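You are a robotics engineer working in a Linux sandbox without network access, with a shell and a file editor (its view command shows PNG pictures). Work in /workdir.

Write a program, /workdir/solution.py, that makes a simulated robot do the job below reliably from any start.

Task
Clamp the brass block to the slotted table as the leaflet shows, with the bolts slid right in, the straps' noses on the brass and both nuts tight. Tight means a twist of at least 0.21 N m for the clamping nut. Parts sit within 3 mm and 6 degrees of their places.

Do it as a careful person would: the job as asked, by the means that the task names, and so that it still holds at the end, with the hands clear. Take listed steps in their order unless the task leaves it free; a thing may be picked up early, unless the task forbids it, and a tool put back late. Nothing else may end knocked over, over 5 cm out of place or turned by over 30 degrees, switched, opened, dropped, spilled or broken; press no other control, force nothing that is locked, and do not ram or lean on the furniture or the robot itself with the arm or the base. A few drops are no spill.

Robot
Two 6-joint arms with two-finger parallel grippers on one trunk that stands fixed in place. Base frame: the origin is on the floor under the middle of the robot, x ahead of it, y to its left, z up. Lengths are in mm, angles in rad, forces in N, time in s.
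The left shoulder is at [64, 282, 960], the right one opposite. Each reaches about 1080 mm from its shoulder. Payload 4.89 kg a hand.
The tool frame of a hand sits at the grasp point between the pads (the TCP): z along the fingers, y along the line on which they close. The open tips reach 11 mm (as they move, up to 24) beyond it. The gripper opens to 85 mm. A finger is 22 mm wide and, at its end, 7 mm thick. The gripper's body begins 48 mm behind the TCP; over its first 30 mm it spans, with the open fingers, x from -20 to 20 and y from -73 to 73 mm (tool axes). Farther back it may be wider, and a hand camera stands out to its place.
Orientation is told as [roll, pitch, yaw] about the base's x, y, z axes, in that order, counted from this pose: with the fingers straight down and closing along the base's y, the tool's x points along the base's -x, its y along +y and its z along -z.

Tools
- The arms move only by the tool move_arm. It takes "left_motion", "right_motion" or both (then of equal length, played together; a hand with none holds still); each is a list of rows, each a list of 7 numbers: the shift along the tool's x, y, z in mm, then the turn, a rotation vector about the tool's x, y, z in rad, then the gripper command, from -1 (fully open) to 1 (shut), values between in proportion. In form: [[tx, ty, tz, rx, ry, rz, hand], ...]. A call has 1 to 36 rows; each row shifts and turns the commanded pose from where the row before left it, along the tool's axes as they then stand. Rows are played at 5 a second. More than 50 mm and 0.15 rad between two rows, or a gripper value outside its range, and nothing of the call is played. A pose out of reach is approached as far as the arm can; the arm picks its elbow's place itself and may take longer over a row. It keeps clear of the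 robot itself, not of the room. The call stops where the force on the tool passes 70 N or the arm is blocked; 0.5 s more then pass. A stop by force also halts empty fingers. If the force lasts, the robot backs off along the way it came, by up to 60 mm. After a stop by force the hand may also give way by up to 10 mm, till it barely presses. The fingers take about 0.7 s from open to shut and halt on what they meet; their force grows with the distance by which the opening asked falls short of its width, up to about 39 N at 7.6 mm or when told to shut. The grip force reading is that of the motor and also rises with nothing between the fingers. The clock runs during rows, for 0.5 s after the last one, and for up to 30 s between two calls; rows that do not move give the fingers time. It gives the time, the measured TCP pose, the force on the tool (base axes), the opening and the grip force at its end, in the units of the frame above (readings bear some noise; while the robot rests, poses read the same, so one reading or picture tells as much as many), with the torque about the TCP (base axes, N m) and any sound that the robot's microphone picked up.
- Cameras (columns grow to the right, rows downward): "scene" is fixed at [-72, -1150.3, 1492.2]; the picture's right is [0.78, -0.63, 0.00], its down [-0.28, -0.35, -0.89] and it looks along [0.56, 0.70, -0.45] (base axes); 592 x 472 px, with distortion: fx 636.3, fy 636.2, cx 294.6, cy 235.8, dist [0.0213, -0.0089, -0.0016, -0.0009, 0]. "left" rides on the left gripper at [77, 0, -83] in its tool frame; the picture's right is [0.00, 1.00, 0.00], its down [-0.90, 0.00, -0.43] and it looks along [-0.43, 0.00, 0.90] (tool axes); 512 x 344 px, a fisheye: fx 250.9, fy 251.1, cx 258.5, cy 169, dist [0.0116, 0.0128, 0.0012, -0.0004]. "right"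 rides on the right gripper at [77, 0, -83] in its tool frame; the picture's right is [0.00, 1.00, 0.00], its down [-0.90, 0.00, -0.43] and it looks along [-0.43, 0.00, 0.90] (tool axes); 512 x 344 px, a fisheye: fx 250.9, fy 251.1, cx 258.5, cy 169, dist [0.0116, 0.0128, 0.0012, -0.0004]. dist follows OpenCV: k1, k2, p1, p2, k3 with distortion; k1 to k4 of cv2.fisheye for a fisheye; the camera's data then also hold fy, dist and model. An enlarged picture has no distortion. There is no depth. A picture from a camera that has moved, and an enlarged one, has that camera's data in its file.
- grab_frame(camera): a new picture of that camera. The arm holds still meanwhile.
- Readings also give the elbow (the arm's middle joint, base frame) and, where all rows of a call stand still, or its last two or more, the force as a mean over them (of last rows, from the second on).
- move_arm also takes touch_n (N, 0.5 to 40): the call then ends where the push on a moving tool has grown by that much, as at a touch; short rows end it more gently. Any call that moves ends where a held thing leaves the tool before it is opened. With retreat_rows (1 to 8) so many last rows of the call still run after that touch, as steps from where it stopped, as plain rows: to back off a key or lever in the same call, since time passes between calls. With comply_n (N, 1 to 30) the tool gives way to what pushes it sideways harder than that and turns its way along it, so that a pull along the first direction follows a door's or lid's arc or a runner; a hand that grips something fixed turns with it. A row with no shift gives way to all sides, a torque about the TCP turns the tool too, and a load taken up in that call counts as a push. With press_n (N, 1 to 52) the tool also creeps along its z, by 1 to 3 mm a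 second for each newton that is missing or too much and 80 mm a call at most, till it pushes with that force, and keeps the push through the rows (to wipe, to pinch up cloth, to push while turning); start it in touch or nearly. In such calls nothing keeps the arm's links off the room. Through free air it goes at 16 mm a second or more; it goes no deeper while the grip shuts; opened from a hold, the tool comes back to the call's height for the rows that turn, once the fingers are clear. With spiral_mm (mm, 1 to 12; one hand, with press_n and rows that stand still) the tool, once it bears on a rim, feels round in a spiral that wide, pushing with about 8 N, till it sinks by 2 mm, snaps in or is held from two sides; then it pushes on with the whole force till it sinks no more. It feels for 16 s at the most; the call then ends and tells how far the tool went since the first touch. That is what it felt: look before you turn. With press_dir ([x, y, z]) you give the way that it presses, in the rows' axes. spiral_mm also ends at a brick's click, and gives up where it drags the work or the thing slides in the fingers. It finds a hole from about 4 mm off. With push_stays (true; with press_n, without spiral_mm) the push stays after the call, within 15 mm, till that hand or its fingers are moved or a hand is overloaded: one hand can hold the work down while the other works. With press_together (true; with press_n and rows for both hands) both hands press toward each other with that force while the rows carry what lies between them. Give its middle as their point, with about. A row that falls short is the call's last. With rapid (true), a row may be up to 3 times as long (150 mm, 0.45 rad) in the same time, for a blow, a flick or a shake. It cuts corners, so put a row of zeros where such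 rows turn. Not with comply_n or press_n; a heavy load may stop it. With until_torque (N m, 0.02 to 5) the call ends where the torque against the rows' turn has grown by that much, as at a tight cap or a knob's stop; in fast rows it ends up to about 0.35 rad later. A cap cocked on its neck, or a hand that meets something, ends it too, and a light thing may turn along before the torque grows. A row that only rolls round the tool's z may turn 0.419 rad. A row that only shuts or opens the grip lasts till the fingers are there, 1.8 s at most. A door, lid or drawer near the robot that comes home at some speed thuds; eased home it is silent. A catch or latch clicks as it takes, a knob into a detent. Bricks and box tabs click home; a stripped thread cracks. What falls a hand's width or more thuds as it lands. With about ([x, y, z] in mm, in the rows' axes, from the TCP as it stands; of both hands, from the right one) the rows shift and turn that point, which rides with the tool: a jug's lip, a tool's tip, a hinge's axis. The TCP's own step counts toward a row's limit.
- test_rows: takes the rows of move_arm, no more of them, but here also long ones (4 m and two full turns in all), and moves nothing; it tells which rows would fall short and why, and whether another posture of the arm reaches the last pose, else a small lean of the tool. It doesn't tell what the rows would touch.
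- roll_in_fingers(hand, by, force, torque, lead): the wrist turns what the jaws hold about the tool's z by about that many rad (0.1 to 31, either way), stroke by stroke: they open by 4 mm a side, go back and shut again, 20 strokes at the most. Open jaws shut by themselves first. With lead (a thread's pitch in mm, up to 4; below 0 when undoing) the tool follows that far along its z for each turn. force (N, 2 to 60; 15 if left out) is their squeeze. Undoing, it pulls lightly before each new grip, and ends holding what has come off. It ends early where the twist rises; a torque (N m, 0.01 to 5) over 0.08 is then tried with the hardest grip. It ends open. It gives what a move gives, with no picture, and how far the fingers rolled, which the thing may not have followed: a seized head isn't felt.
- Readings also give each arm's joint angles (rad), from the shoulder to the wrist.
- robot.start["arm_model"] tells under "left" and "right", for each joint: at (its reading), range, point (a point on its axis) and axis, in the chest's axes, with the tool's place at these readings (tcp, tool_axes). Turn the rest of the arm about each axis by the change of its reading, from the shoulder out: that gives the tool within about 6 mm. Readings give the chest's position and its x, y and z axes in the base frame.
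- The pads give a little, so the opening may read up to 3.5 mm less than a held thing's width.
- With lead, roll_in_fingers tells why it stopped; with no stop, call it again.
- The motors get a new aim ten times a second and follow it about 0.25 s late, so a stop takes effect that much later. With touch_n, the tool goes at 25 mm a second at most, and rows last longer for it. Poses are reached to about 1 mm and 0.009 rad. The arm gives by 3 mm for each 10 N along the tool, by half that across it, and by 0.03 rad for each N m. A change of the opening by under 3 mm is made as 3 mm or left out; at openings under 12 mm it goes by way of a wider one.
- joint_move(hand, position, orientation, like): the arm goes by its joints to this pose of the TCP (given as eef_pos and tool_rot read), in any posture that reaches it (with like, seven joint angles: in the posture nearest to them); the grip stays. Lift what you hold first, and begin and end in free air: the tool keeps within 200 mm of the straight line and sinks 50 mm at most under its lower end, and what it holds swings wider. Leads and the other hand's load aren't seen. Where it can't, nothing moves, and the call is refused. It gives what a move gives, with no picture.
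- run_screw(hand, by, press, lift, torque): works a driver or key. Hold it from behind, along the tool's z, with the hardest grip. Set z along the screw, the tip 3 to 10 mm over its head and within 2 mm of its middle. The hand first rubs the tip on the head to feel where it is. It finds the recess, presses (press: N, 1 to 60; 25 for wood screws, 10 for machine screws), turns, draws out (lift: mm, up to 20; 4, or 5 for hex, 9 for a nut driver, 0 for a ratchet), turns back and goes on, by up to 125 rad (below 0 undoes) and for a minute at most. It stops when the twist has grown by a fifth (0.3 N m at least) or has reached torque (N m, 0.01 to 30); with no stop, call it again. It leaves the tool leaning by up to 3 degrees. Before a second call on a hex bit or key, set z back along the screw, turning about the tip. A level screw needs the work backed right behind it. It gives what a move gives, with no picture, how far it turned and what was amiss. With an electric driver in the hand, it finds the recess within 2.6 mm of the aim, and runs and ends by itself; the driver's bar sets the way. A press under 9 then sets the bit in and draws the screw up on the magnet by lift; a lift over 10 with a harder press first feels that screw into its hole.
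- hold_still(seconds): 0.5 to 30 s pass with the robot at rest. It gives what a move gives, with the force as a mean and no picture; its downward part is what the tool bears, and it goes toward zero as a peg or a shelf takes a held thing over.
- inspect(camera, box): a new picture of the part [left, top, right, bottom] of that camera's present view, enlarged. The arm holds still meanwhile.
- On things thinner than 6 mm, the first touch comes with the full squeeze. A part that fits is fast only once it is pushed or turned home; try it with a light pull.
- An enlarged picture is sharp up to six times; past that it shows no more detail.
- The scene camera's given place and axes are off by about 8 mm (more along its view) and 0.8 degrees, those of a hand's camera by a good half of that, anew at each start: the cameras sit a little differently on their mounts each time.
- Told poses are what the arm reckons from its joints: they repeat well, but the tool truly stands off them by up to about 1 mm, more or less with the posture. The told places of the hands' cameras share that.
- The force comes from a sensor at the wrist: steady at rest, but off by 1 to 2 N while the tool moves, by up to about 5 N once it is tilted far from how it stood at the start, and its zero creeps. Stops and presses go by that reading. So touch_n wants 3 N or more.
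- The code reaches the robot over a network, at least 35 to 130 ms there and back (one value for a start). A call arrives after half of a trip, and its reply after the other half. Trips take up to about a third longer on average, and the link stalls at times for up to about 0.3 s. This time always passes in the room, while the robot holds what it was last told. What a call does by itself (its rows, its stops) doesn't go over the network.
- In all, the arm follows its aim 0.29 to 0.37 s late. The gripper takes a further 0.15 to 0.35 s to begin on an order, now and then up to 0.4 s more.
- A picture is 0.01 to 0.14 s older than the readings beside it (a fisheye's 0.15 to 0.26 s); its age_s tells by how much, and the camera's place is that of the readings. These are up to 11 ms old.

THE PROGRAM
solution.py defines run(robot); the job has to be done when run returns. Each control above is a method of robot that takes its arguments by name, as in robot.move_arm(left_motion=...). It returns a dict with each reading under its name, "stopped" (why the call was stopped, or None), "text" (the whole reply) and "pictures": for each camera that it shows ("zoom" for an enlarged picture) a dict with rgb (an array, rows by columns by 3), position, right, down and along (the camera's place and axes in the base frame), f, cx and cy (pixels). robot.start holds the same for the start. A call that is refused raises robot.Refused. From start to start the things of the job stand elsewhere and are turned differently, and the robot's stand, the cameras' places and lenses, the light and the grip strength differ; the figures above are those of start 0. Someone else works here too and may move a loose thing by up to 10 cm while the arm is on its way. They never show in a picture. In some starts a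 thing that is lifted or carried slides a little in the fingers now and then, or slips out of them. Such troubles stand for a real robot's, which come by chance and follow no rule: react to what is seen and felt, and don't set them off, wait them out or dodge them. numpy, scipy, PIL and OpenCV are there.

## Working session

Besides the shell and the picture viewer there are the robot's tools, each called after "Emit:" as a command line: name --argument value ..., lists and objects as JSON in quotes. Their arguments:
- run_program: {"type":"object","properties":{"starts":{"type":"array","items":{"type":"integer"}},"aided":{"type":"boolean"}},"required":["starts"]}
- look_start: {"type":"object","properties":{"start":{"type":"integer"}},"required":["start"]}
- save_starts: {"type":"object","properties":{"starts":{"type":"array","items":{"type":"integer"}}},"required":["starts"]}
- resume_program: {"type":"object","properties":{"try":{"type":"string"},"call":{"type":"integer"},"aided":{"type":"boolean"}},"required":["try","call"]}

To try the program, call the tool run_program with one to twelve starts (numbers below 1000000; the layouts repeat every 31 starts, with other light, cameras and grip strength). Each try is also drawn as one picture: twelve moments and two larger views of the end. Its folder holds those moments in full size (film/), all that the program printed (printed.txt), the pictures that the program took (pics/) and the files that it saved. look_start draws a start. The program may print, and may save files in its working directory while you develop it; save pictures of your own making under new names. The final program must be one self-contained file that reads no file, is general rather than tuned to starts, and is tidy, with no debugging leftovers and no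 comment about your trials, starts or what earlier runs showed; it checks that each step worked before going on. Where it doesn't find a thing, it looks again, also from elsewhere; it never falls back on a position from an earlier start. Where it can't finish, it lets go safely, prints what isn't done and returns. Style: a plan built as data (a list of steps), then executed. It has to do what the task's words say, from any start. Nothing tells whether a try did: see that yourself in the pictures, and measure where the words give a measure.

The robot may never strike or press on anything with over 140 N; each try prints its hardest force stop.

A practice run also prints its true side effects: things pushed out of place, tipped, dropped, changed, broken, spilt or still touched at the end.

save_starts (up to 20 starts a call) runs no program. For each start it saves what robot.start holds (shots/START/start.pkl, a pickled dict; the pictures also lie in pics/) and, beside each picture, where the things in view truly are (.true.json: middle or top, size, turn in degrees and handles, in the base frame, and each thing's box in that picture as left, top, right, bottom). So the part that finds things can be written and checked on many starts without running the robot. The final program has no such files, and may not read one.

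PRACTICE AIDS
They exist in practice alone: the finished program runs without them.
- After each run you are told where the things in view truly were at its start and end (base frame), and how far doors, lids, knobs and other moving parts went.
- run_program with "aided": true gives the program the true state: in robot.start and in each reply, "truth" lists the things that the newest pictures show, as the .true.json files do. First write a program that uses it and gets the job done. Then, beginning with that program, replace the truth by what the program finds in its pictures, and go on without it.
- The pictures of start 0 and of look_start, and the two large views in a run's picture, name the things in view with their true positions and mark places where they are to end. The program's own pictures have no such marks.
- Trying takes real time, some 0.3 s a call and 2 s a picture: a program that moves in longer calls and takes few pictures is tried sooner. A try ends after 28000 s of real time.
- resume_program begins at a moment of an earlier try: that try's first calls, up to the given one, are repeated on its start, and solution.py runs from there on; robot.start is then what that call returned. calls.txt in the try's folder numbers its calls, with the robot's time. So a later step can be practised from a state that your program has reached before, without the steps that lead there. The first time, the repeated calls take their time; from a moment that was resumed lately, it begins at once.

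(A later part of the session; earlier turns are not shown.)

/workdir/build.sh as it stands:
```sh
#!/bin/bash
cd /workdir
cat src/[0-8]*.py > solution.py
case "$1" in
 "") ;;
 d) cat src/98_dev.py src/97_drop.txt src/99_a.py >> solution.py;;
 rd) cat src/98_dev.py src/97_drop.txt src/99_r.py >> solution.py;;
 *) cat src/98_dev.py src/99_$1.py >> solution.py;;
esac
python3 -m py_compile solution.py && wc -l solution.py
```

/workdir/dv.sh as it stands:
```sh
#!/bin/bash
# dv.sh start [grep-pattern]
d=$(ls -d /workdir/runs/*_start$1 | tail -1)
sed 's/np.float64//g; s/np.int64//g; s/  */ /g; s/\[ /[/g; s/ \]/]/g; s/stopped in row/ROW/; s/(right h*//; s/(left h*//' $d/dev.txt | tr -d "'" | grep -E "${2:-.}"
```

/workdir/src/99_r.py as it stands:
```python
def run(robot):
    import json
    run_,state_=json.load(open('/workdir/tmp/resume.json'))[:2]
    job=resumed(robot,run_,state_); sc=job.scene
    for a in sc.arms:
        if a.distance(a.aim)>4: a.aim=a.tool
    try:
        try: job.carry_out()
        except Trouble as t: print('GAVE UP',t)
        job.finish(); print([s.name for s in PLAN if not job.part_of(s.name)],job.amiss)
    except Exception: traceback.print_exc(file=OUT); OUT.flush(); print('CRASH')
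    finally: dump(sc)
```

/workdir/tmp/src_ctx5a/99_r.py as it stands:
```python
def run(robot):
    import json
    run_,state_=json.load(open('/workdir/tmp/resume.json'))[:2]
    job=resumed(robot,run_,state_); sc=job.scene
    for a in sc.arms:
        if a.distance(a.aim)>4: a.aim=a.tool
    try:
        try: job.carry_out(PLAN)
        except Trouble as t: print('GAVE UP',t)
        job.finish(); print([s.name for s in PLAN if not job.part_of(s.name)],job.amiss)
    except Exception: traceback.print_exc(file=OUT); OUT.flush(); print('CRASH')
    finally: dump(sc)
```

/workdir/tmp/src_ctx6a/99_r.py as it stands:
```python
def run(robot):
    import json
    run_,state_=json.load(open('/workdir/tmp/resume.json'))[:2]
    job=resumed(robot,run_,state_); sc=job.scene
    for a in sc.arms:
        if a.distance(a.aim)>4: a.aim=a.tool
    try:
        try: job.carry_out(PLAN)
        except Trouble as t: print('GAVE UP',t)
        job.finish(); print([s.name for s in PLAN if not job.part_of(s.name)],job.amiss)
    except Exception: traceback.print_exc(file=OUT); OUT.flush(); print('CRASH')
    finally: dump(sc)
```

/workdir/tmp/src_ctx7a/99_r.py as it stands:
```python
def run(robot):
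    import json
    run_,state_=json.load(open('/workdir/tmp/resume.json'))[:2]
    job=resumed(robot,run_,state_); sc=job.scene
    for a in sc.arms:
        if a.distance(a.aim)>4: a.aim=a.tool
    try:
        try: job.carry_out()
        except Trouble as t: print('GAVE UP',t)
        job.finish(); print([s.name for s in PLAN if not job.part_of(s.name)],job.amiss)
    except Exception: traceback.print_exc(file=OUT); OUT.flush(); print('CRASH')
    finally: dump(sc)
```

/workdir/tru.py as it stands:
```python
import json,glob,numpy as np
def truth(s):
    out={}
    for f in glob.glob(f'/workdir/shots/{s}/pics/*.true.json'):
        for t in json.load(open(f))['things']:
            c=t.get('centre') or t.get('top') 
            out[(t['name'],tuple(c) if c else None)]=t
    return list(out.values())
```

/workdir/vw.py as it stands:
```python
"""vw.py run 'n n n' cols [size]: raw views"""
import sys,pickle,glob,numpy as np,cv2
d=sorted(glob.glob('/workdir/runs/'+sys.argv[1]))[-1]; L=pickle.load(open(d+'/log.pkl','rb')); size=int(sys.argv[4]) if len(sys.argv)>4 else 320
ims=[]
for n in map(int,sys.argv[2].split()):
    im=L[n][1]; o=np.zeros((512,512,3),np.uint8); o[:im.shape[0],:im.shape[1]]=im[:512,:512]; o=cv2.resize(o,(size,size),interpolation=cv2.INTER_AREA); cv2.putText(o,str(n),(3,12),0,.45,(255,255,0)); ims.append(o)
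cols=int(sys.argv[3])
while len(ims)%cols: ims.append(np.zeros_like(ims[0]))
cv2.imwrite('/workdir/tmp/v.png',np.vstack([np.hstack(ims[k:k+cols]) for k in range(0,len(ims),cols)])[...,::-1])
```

Emit:
run_program --starts '[65,66]'

```text
start 65: the program ran to its end; ended at 1654 s after 881 calls; force stops 0; side effects: none; picture: runs/038_start65/film.png
truly, at the start (base frame, mm): slotted table middle [916.0, -195.0, 797.0], turned -91.0 degrees; nest plate middle [966.0, 301.0, 796.0], turned -65.0 degrees; brass block middle [807.0, 318.0, 794.0], turned -96.0 degrees; slot bolt middle [883.0, 73.0, 818.0], turned -90.0 degrees; heel block middle [922.0, 93.0, 804.0], turned 77.0 degrees; strap clamp middle [848.0, 162.0, 794.0], turned 90.0 degrees; slot bolt middle [878.0, -26.0, 818.0], turned -10.0 degrees; heel block middle [975.0, -54.0, 790.0], turned -102.0 degrees; strap clamp middle [918.0, 153.0, 794.0], turned -90.0 degrees; clamping nut middle [837.0, 54.0, 795.0], turned 140.0 degrees; clamping nut middle [825.0, -20.0, 795.0], turned 170.0 degrees; large screwdriver middle [894.0, 592.0, 792.0], turned -112.0 degrees; clamp set board middle [883.0, 135.0, 787.0], turned -90.0 degrees; t-handle key middle [945.0, 534.0, 784.0], turned -35.0 degrees; small screwdriver middle [889.0, 655.0, 786.0], turned -128.0 degrees; tailstock handwheel middle [876.0, 712.0, 883.0], turned to -0.0 degrees (shut 0.0, open 360.0)
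truly, at the end (base frame, mm): slotted table middle [916.0, -195.0, 797.0], turned -91.0 degrees; nest plate middle [916.0, -195.0, 813.0], turned 89.0 degrees; brass block middle [916.0, -195.0, 824.0], turned -91.0 degrees; slot bolt middle [915.0, -245.0, 824.0], turned 90.0 degrees; heel block middle [915.0, -277.0, 817.0], turned -91.0 degrees; strap clamp middle [915.0, -250.0, 836.0], turned -91.0 degrees; slot bolt middle [917.0, -144.0, 824.0], turned -93.0 degrees; heel block middle [918.0, -113.0, 817.0], turned -91.0 degrees; strap clamp middle [917.0, -140.0, 836.0], turned 90.0 degrees; clamping nut middle [915.0, -245.0, 847.0], turned 69.0 degrees; clamping nut middle [917.0, -144.0, 847.0], turned 34.0 degrees
truly, parts that move: tailstock handwheel turns from 0 (shut) to 360 (open) degrees: -0 at the start, -0 to -0 on the way, -0 at the end; digital scale tare button slides from 0 (shut) to 2 (open) mm: -0 at the start, -0 to -0 on the way, -0 at the end; drill switch turns from 0 (shut) to 24 (open) degrees: 0 at the start, 0 to 0 on the way, 0 at the end; drill lever turns from 0 (shut) to 72 (open) degrees: -0 at the start, -0 to -0 on the way, -0 at the end; table clamp screw turns from 0 (shut) to 360 (open) degrees: 0 at the start, 0 to 0 on the way, 0 at the end
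The brass block is clamped.

start 66: the program ran to its end; ended at 1563 s after 863 calls; force stops 0; side effects: none; picture: runs/038_start66/film.png
truly, at the start (base frame, mm): slotted table middle [855.0, -358.0, 797.0], turned -78.0 degrees; nest plate middle [844.0, 114.0, 796.0], turned -116.0 degrees; brass block middle [740.0, 74.0, 794.0], turned 81.0 degrees; slot bolt middle [826.0, -72.0, 818.0], turned 100.0 degrees; heel block middle [964.0, -55.0, 790.0], turned 4.0 degrees; strap clamp middle [807.0, 11.0, 794.0], turned 90.0 degrees; slot bolt middle [842.0, -143.0, 818.0], turned -90.0 degrees; heel block middle [929.0, -150.0, 804.0], turned 36.0 degrees; strap clamp middle [877.0, 2.0, 794.0], turned -90.0 degrees; clamping nut middle [737.0, -27.0, 788.0], turned -91.0 degrees; clamping nut middle [775.0, -178.0, 795.0], turned -175.0 degrees
truly, at the end (base frame, mm): slotted table middle [855.0, -358.0, 797.0], turned -78.0 degrees; nest plate middle [855.0, -358.0, 813.0], turned 102.0 degrees; brass block middle [854.0, -358.0, 824.0], turned 102.0 degrees; slot bolt middle [865.0, -408.0, 824.0], turned -80.0 degrees; heel block middle [871.0, -439.0, 817.0], turned 102.0 degrees; strap clamp middle [866.0, -412.0, 836.0], turned -78.0 degrees; slot bolt middle [845.0, -309.0, 824.0], turned -80.0 degrees; heel block middle [838.0, -278.0, 817.0], turned -79.0 degrees; strap clamp middle [844.0, -305.0, 836.0], turned 102.0 degrees; clamping nut middle [865.0, -408.0, 847.0], turned 129.0 degrees; clamping nut middle [845.0, -309.0, 847.0], turned 45.0 degrees; feed handwheel middle [762.0, 579.0, 815.0], turned to 0.0 degrees (shut 0.0, open 360.0); tailstock handwheel middle [826.0, 562.0, 883.0], turned to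 -0.0 degrees (shut 0.0, open 360.0); cross slide handwheel middle [684.0, 703.0, 827.0], turned to -0.0 degrees (shut 0.0, open 360.0); large screwdriver middle [844.0, 442.0, 792.0], turned -112.0 degrees; small screwdriver middle [839.0, 506.0, 786.0], turned -128.0 degrees
truly, parts that move: feed handwheel turns from 0 (shut) to 360 (open) degrees: 0 at the start, 0 to 0 on the way, 0 at the end; tailstock handwheel turns from 0 (shut) to 360 (open) degrees: -0 at the start, -0 to -0 on the way, -0 at the end; cross slide handwheel turns from 0 (shut) to 360 (open) degrees: -0 at the start, -0 to -0 on the way, -0 at the end; digital scale tare button slides from 0 (shut) to 2 (open) mm: -0 at the start, -0 to -0 on the way, -0 at the end; drill lever turns from 0 (shut) to 72 (open) degrees: -0 at the start, -0 to -0 on the way, -0 at the end; table clamp screw turns from 0 (shut) to 360 (open) degrees: 0 at the start, 0 to 0 on the way, 0 at the end
Trying again to screw the first nut tight: the clamping nut is no longer where it was.
Trying again to screw the first nut tight: the clamping nut is not where it was.
The brass block is clamped.
```

```bash
cd /workdir; cat tmp/drop.json; ./build.sh d
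```

```text
{"seed":2,"times":1,"noscrew":true,"frac":[0.75,1.05],"up":[0,3],"tilt":[0.0,0.25],"p":{"cl":0.6,"st":0.6,"he":0.6,"br":0.5,"ne":0.5,"sl":0.5}}
2253 solution.py
```

Emit:
run_program --starts '[34,35,41]' --aided true

```text
start 34: the program ran to its end; ended at 2447 s after 1179 calls; force stops 0; side effects: none; picture: runs/039_start34/film.png
truly, at the start (base frame, mm): slotted table middle [916.0, -195.0, 797.0], turned -91.0 degrees; nest plate middle [966.0, 301.0, 796.0], turned -65.0 degrees; brass block middle [807.0, 318.0, 794.0], turned -96.0 degrees; slot bolt middle [883.0, 73.0, 818.0], turned -90.0 degrees; heel block middle [922.0, 93.0, 804.0], turned 77.0 degrees; strap clamp middle [848.0, 162.0, 794.0], turned 90.0 degrees; slot bolt middle [878.0, -26.0, 818.0], turned -10.0 degrees; heel block middle [975.0, -54.0, 790.0], turned -102.0 degrees; strap clamp middle [918.0, 153.0, 794.0], turned -90.0 degrees; clamping nut middle [837.0, 54.0, 795.0], turned 140.0 degrees; clamping nut middle [825.0, -20.0, 795.0], turned 170.0 degrees; leaflet middle [890.0, -570.0, 913.0], turned -90.0 degrees
truly, at the end (base frame, mm): slotted table middle [916.0, -195.0, 797.0], turned -91.0 degrees; nest plate middle [916.0, -194.0, 813.0], turned 89.0 degrees; brass block middle [916.0, -195.0, 824.0], turned -91.0 degrees; slot bolt middle [918.0, -144.0, 823.0], turned -91.0 degrees; heel block middle [918.0, -113.0, 817.0], turned 90.0 degrees; strap clamp middle [918.0, -140.0, 836.0], turned 90.0 degrees; slot bolt middle [914.0, -245.0, 823.0], turned -91.0 degrees; heel block middle [914.0, -277.0, 817.0], turned 89.0 degrees; strap clamp middle [915.0, -250.0, 836.0], turned -90.0 degrees; clamping nut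 middle [918.0, -144.0, 854.0], turned -51.0 degrees; clamping nut middle [914.0, -245.0, 854.0], turned 150.0 degrees
truly, parts that move: digital scale tare button slides from 0 (shut) to 2 (open) mm: -0 at the start, -0 to -0 on the way, -0 at the end; drill switch turns from 0 (shut) to 24 (open) degrees: 0 at the start, 0 to 0 on the way, 0 at the end; drill lever turns from 0 (shut) to 72 (open) degrees: -0 at the start, -0 to -0 on the way, -0 at the end; table clamp screw turns from 0 (shut) to 360 (open) degrees: 0 at the start, 0 to 0 on the way, 0 at the end
Trying again to set the nest plate on the pins: dev drop.
Trying again to stand the first heel block at its marks: dev drop.
Trying again to stand the first heel block at its marks: the right arm was stopped on its way (stopped in row 7 (right hand): the held thing left the tool; the commanded pose is now the measured one).
Trying again to stand the second heel block at its marks: dev drop.
Trying again to lay the second strap on: dev drop.
Trying again to lay the second strap on: something is in the way of setting the strap clamp down.
Trying again to screw the second nut tight: dev drop.
The brass block is clamped.

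start 35: the program ran to its end; ended at 2041 s after 1022 calls; force stops 0; side effects: none; picture: runs/039_start35/film.png
truly, at the start (base frame, mm): slotted table middle [855.0, -358.0, 797.0], turned -78.0 degrees; nest plate middle [844.0, 114.0, 796.0], turned -116.0 degrees; brass block middle [740.0, 74.0, 794.0], turned 81.0 degrees; slot bolt middle [826.0, -72.0, 818.0], turned 100.0 degrees; heel block middle [964.0, -55.0, 790.0], turned 4.0 degrees; strap clamp middle [807.0, 11.0, 794.0], turned 90.0 degrees; slot bolt middle [842.0, -143.0, 818.0], turned -90.0 degrees; heel block middle [929.0, -150.0, 804.0], turned 36.0 degrees; strap clamp middle [877.0, 2.0, 794.0], turned -90.0 degrees; clamping nut middle [737.0, -27.0, 788.0], turned -91.0 degrees; clamping nut middle [775.0, -178.0, 795.0], turned -175.0 degrees; clamp set board middle [842.0, -15.0, 787.0], turned -90.0 degrees; large screwdriver middle [844.0, 442.0, 792.0], turned -112.0 degrees; t-handle key middle [895.0, 384.0, 784.0], turned -35.0 degrees; small screwdriver middle [839.0, 506.0, 786.0], turned -128.0 degrees
truly, at the end (base frame, mm): slotted table middle [855.0, -358.0, 797.0], turned -78.0 degrees; nest plate middle [855.0, -358.0, 813.0], turned 102.0 degrees; brass block middle [855.0, -358.0, 824.0], turned -77.0 degrees; slot bolt middle [844.0, -308.0, 823.0], turned 102.0 degrees; heel block middle [871.0, -438.0, 817.0], turned 101.0 degrees; strap clamp middle [864.0, -412.0, 836.0], turned -76.0 degrees; slot bolt middle [864.0, -408.0, 824.0], turned 102.0 degrees; heel block middle [838.0, -278.0, 817.0], turned -77.0 degrees; strap clamp middle [843.0, -304.0, 836.0], turned 103.0 degrees; clamping nut middle [864.0, -408.0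, 855.0], turned -57.0 degrees; clamping nut middle [844.0, -308.0, 854.0], turned -156.0 degrees; feed handwheel middle [762.0, 579.0, 815.0], turned to 0.0 degrees (shut 0.0, open 360.0); tailstock handwheel middle [826.0, 562.0, 883.0], turned to -0.0 degrees (shut 0.0, open 360.0); cross slide handwheel middle [684.0, 703.0, 827.0], turned to -0.0 degrees (shut 0.0, open 360.0); large screwdriver middle [844.0, 442.0, 792.0], turned -112.0 degrees; swarf tangle middle [780.0, 648.0, 829.0], turned -90.0 degrees
truly, parts that move: feed handwheel turns from 0 (shut) to 360 (open) degrees: 0 at the start, 0 to 0 on the way, 0 at the end; tailstock handwheel turns from 0 (shut) to 360 (open) degrees: -0 at the start, -0 to -0 on the way, -0 at the end; cross slide handwheel turns from 0 (shut) to 360 (open) degrees: -0 at the start, -0 to -0 on the way, -0 at the end; digital scale tare button slides from 0 (shut) to 2 (open) mm: -0 at the start, -0 to -0 on the way, -0 at the end; drill switch turns from 0 (shut) to 24 (open) degrees: 0 at the start, 0 to 0 on the way, 0 at the end; drill lever turns from 0 (shut) to 72 (open) degrees: -0 at the start, -0 to -0 on the way, -0 at the end; table clamp screw turns from 0 (shut) to 360 (open) degrees: 0 at the start, 0 to 0 on the way, 0 at the end
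Trying again to slide the first bolt in: dev drop.
Trying again to slide the first bolt in: dev drop.
Trying again to set the nest plate on the pins: dev drop.
Trying again to lay the brass in the nest: dev drop.
Trying again to lay the first strap on: dev drop.
Trying again to screw the first nut tight: dev drop.
Trying again to screw the second nut tight: dev drop.
The brass block is clamped.

start 41: the program ran to its end; ended at 698 s after 395 calls; force stops 0; side effects: none; picture: runs/039_start41/film.png
truly, at the start (base frame, mm): slotted table middle [734.0, -267.0, 797.0], turned -91.0 degrees; nest plate middle [800.0, 260.0, 796.0], turned 5.0 degrees; brass block middle [684.0, 228.0, 796.0], turned -86.0 degrees; slot bolt middle [745.0, 52.0, 818.0], turned -86.0 degrees; heel block middle [864.0, 95.0, 790.0], turned -7.0 degrees; strap clamp middle [703.0, 138.0, 794.0], turned 94.0 degrees; slot bolt middle [744.0, -26.0, 818.0], turned 103.0 degrees; heel block middle [789.0, -24.0, 804.0], turned -53.0 degrees; strap clamp middle [774.0, 134.0, 794.0], turned -86.0 degrees; clamping nut middle [648.0, 21.0, 792.0], turned -38.0 degrees; clamping nut middle [708.0, -91.0, 786.0], turned -61.0 degrees; clamp set board middle [740.0, 114.0, 787.0], turned -86.0 degrees; brass bar middle [945.0, 196.0, 791.0], turned 86.0 degrees; aluminium bar middle [945.0, 239.0, 791.0], turned 87.0 degrees; bar tray middle [945.0, 197.0, 785.0], turned -90.0 degrees; t-handle key middle [795.0, 484.0, 784.0], turned -35.0 degrees
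truly, at the end (base frame, mm): slotted table middle [734.0, -267.0, 797.0], turned -91.0 degrees; nest plate middle [800.0, 260.0, 796.0], turned 5.0 degrees; brass block middle [684.0, 228.0, 796.0], turned -86.0 degrees; slot bolt middle [733.0, -317.0, 824.0], turned -91.0 degrees; heel block middle [864.0, 95.0, 790.0], turned -7.0 degrees; strap clamp middle [703.0, 138.0, 794.0], turned 94.0 degrees; slot bolt middle [781.0, -450.0, 791.0], turned -168.0 degrees; heel block middle [789.0, -24.0, 804.0], turned -53.0 degrees; strap clamp middle [774.0, 134.0, 794.0], turned -86.0 degrees; clamping nut middle [648.0, 21.0, 792.0], turned -38.0 degrees; clamping nut middle [708.0, -91.0, 786.0], turned -61.0 degrees; large screwdriver middle [744.0, 542.0, 792.0], turned -112.0 degrees; leaflet middle [750.0, -625.0, 913.0], turned -90.0 degrees; tailstock handwheel middle [726.0, 662.0, 883.0], turned to -0.0 degrees (shut 0.0, open 360.0); feed handwheel middle [662.0, 679.0, 815.0], turned to 0.0 degrees (shut 0.0, open 360.0); small screwdriver middle [739.0, 606.0, 786.0], turned -128.0 degrees
truly, parts that move: tailstock handwheel turns from 0 (shut) to 360 (open) degrees: -0 at the start, -0 to -0 on the way, -0 at the end; feed handwheel turns from 0 (shut) to 360 (open) degrees: 0 at the start, 0 to 0 on the way, 0 at the end; drill lever turns from 0 (shut) to 72 (open) degrees: -0 at the start, -0 to -0 on the way, -0 at the end; drill switch turns from 0 (shut) to 24 (open) degrees: 0 at the start, 0 to 0 on the way, 0 at the end; digital scale tare button slides from 0 (shut) to 2 (open) mm: -0 at the start, -0 to -0 on the way, -0 at the end; table clamp screw turns from 0 (shut) to 360 (open) degrees: 0 at the start, 0 to 0 on the way, 0 at the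 end
Trying again to slide the first bolt in: dev drop.
Trying again to slide the second bolt in: no slot bolt can be gripped where it lies.
Trying again to slide the second bolt in: no slot bolt can be gripped where it lies.
Trying again to slide the second bolt in: no slot bolt can be gripped where it lies.
Trying again to slide the second bolt in: no slot bolt can be gripped where it lies.
Trying again to slide the second bolt in: no slot bolt can be gripped where it lies.
Trying again to slide the second bolt in: no slot bolt can be gripped where it lies.
Trying again to slide the second bolt in: no slot bolt can be gripped where it lies.
Trying again to slide the second bolt in: no slot bolt can be gripped where it lies.
Trying again to slide the second bolt in: no slot bolt can be gripped where it lies.
Trying again to slide the second bolt in: no slot bolt can be gripped where it lies.
Trying again to slide the second bolt in: no slot bolt can be gripped where it lies.
Trying again to slide the second bolt in: no slot bolt can be gripped where it lies.
Trying again to slide the second bolt in: no slot bolt can be gripped where it lies.
Trying again to slide the second bolt in: no slot bolt can be gripped where it lies.
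Trying again to slide the second bolt in: no slot bolt can be gripped where it lies.
Trying again to slide the second bolt in: no slot bolt can be gripped where it lies.
Trying again to slide the second bolt in: no slot bolt can be gripped where it lies.
Trying again to slide the second bolt in: no slot bolt can be gripped where it lies.
Trying again to slide the second bolt in: no slot bolt can be gripped where it lies.
Trying again to slide the second bolt in: no slot bolt can be gripped where it lies.
Giving up: no attempt to slide the second bolt in has worked.
Not done: slide the second bolt in; set the nest plate on the pins; lay the brass in the nest; stand the first heel block at its marks; stand the second heel block at its marks; lay the first strap on; lay the second strap on; screw the first nut tight; screw the second nut tight.
```

```bash
cd /workdir; ./dv.sh 41 '^(==|!!| from_| any| study| found| pick| resting)' | sed -n 1,30p | cut -c1-200; ls runs/039_start41 | head -50; ls runs/039_start41/film
```

```text
 found 0 v4-11 39s ne800,260 he789,-24 he864,95/0.0 br683,228 st703,137 st774,134 cl648,20/0.7 cl709,-91 sl744,-26 sl745,51
== slide the first bolt in call 66 t 122.7
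 resting v18 0.77/0.68 at [744.03 -26.74 788.81] moved [0.05 -0. 0.] [0. 0. -0.21]
 study slot v18 [0.78] 1s OK [744. -26.7 818.3] [0. 0. 1.] true [-0. 1. -0.]
 from_rest (2.1, right, final, [733. -317. 794.] up 1.0, slant 23, 7, 21)
 pick v20 0.78/0.64 at [744.3 -26.99 788.95] moved [0.26 -0.25 0.15] [0.04 -0.02 -0.11]
!! DEVDROP slot bolt [734. -380. 878.]
!! TROUBLE dev drop call 89
 found 0 v21-23 8s sl-
 resting v24 0.82/0.61 at [774.44 -422.39 794.49] moved [-0. 0. 0.] [-0.01 0. 0.]
 study slot v24 [0.83, 0.83] 2s OK [780.5 -451. 790.5] [-0. 0.99 -0.13] true [1. 1. 0.]
== slide the first bolt in call 110 t 246.4
 resting v28 0.80/0.61 at [774.17 -422.25 794.67] moved [-0. 0. 0.01] [-0. -0. 0.]
 study slot v28 [0.8, 0.79] 2s OK [780.2 -450.9 790.7] [-0. 0.99 -0.14] true [1. 1. 0.]
 from_rest None
 from_rest None
 anyhow None
 anyhow None
 resting v32 0.71/0.53 at [744.61 51.18 788.81] moved [0.07 0.03 0.01] [-0. 0. -0.42]
 study slot v32 [0.78] 1s OK [744.6 51.2 818.3] [-0. 0. 1.] true [0. 1. -0.]
 from_rest (2.1, right, final, [733. -317. 794.] up 1.0, slant 23, 7, 21)
 pick v34 0.78/0.70 at [744.83 51.23 788.86] moved [0.21 0.05 0.05] [-0.03 0.03 0.11]
== slide the second bolt in call 153 t 328.8
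 resting v38 0.75/0.59 at [774.09 -422.2 794.97] moved [-0. -0. -0.] [-0.01 0.02 0.]
 study slot v38 [0.8, 0.72] 2s OK [780.1 -450.8 791.] [-0. 0.99 -0.14] true [1. 1. 0.]
 from_rest None
 from_rest None
 anyhow None
 anyhow None
!! TROUBLE no slot bolt can be gripped where it lies call 165
calls.txt
dev.txt
film
film.png
log.pkl
pics
printed.txt
scene.pkl
solution.py
state110.pkl
state153.pkl
state165.pkl
state177.pkl
state189.pkl
state201.pkl
state213.pkl
state225.pkl
state237.pkl
state249.pkl
state261.pkl
state273.pkl
state285.pkl
state297.pkl
state309.pkl
state321.pkl
state333.pkl
state345.pkl
state357.pkl
state369.pkl
state381.pkl
state66.pkl
tiles.npy
00_0s.png
01_25s.png
02_49s.png
03_79s.png
04_101s.png
05_156s.png
06_204s.png
07_289s.png
08_359s.png
09_473s.png
10_589s.png
11_698s.png
```

View /workdir/runs/039_start41/film.png

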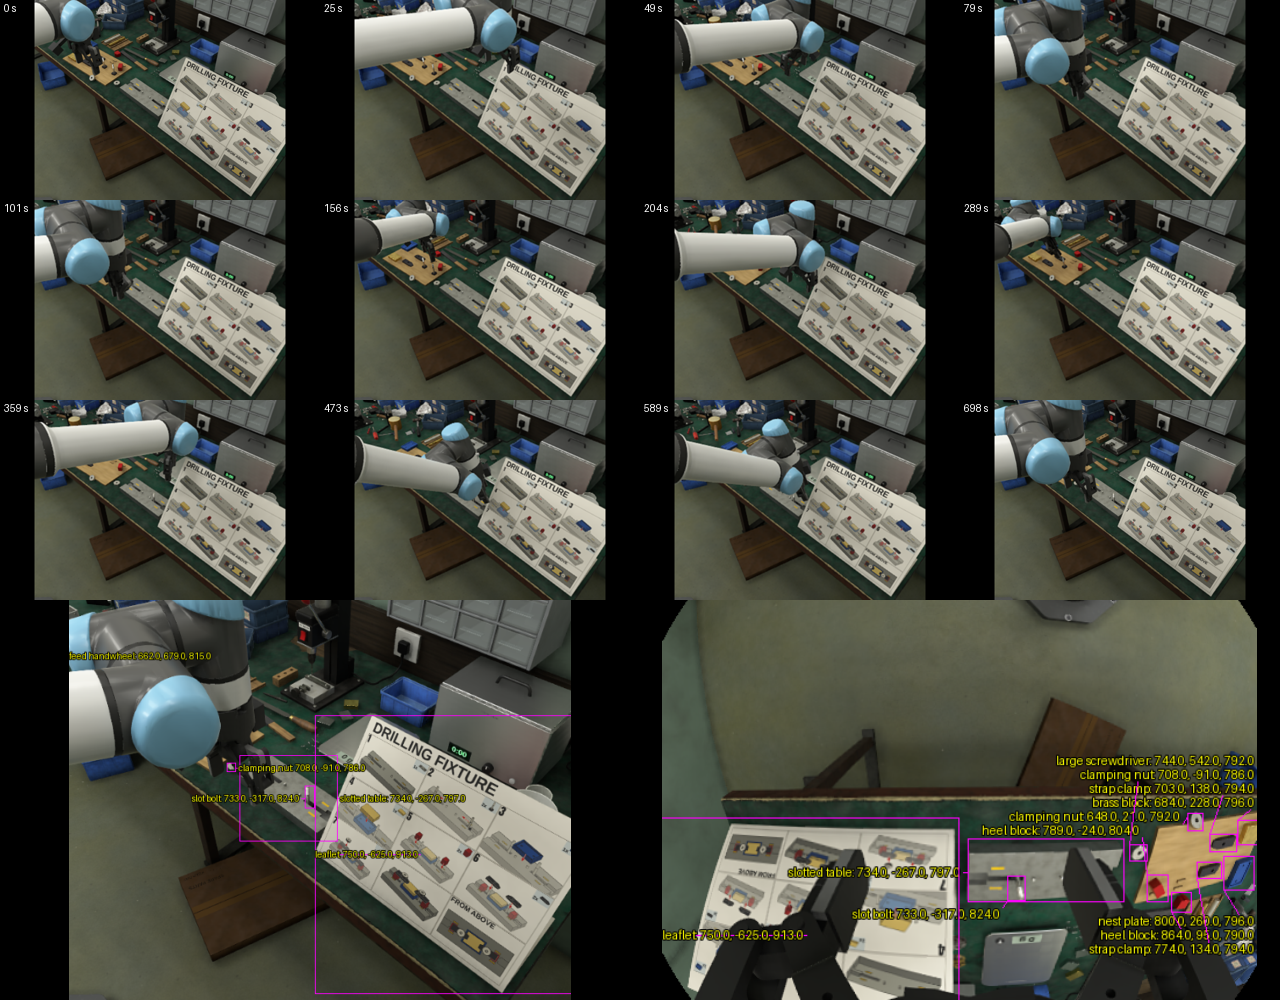

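```bash
cd /workdir; python3 vw.py 039_start41 '21 22 23 24 25 26 27 4 5' 3 420; cat off.py
```

```text
"""offline helpers"""
import pickle,sys,time,glob
import numpy as np,cv2
np.set_printoptions(precision=2,suppress=True,linewidth=200)
src=''.join(open(f).read() for f in sorted(glob.glob('/workdir/src/[0-8]*.py')))
open('/workdir/tmp/lib.py','w').write(src)
sys.path.insert(0,'/workdir/tmp')
from lib import *
from tru import truth
def load(path):
    out=[]
    for side,rgb,f,c,T,tool,gap in pickle.load(open(path,'rb')):
        v=View(dict(rgb=rgb,f=f,cx=c[0],cy=c[1]),T,[(hand_shape(gap),tool)]); v.side=side; out.append(v)
    return out
def draw(v,items,im=None):
    im=np.clip(v.rgb,0,255).astype(np.uint8).copy() if im is None else im
    for sh,T in items:
        _,px,_=v.outline(sh,T)
        for p in np.rint(px).astype(int): im[p[1],p[0]]=(0,255,255)
    return im
def crop(v,sh,T,size=300,pad=1.25,items=None):
    c=v.project(apply(T,sh.middle)[None])[0]; r=sh.radius*v.scale(T[:3,3])*pad; k=size/(2*r)
    M=np.array([[k,0,size/2-k*c[0]],[0,k,size/2-k*c[1]]])
    im=cv2.warpAffine(np.clip(v.rgb,0,255).astype(np.uint8),M,(size,size),flags=cv2.INTER_CUBIC)
    for s2,T2 in (items or [(sh,T)]):
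        _,px,_=v.outline(s2,T2)
        for p in np.rint(px*k+M[:,2]).astype(int):
            if 0<=p[0]<size and 0<=p[1]<size: im[p[1],p[0]]=(0,255,255)
    return im
def save(name,ims,cols):
    ims=list(ims)
    while len(ims)%cols: ims.append(np.zeros_like(ims[0]))
    cv2.imwrite('/workdir/tmp/'+name,np.vstack([np.hstack(ims[k:k+cols]) for k in range(0,len(ims),cols)])[...,::-1])
def scene(run):
    d=pickle.load(open(run+'/scene.pkl','rb')); sc=Scene.__new__(Scene)
    sc.table,sc.board,sc.leaflet,sc.bench=d['table'],d['board'],d['leaflet'],d['bench']
    sc.parts=[]
    for n,T in d['parts']:
        p=Part(next(k for k in KINDS if k.name==n)); p.T=T; sc.parts.append(p)
    sc.clutter=d['clutter']*np.float32(CLUTTER_HEIGHT); sc.bare=d['bare']
    class R: start=pickle.load(open('/workdir/shots/0/start.pkl','rb'))
    sc.arms=Arm(R,'right'),Arm(R,'left')
    for a,m in zip(sc.arms,d['mounts']): a.mount=m
    return sc
def job_at(run,state):
    d=pickle.load(open('runs/%s/%s'%(run,state),'rb'))
    class R: start=pickle.load(open('/workdir/shots/0/start.pkl','rb'))
    job=Job(R,PLAN); sc=job.scene
    sc.table,sc.board,sc.leaflet,sc.bench=d['table'],d['board'],d['leaflet'],d['bench']
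    for p,(n,T),seat in zip(sc.parts,d['parts'],d['seats']): p.T,p.seat=T,seat
    sc.clutter=d['clutter']*np.float32(CLUTTER_HEIGHT); sc.bare=d['bare']
    return job
def stable(shape):
    """(up direction, basin radius) of the hull's stable faces"""
    h=ConvexHull(shape.corners); out=[]
    P=np.array(list(itertools.product(*[np.linspace(a,b,25) for a,b in zip(shape.corners.min(0),shape.corners.max(0))])))
    com=P[shape.outside(P)<=0].mean(0)
    for e in np.unique(h.equations.round(3),axis=0):
        on=shape.corners[np.abs(shape.corners@e[:3]+e[3])<.05]; R=aligning(e[:3],Z)
        try: h2=ConvexHull((on@R.T)[:,:2])
        except Exception: continue
        m=-(h2.equations[:,:2]@(R@com)[:2]+h2.equations[:,2]).max(); ht=-(com@e[:3]+e[3])
        if m>0: out.append((-e[:3],np.degrees(np.arctan2(m,ht))))
    return out
def views_of(run,state,idx=None):
    d=pickle.load(open('runs/%s/%s'%(run,state),'rb')); out=[]
    for n,(side,rgb,f,c,T,tool,gap) in enumerate(pickle.load(open('runs/%s/log.pkl'%run,'rb'))):
        if idx is None or n in idx:
            k=int(side=='left'); v=View(dict(rgb=rgb,f=f,cx=c[0],cy=c[1]),tool@d['mounts'][k],[(hand_shape(gap),tool)],d['gains'][k]); v.side=side; v.n=n; out.append(v)
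    return out
```

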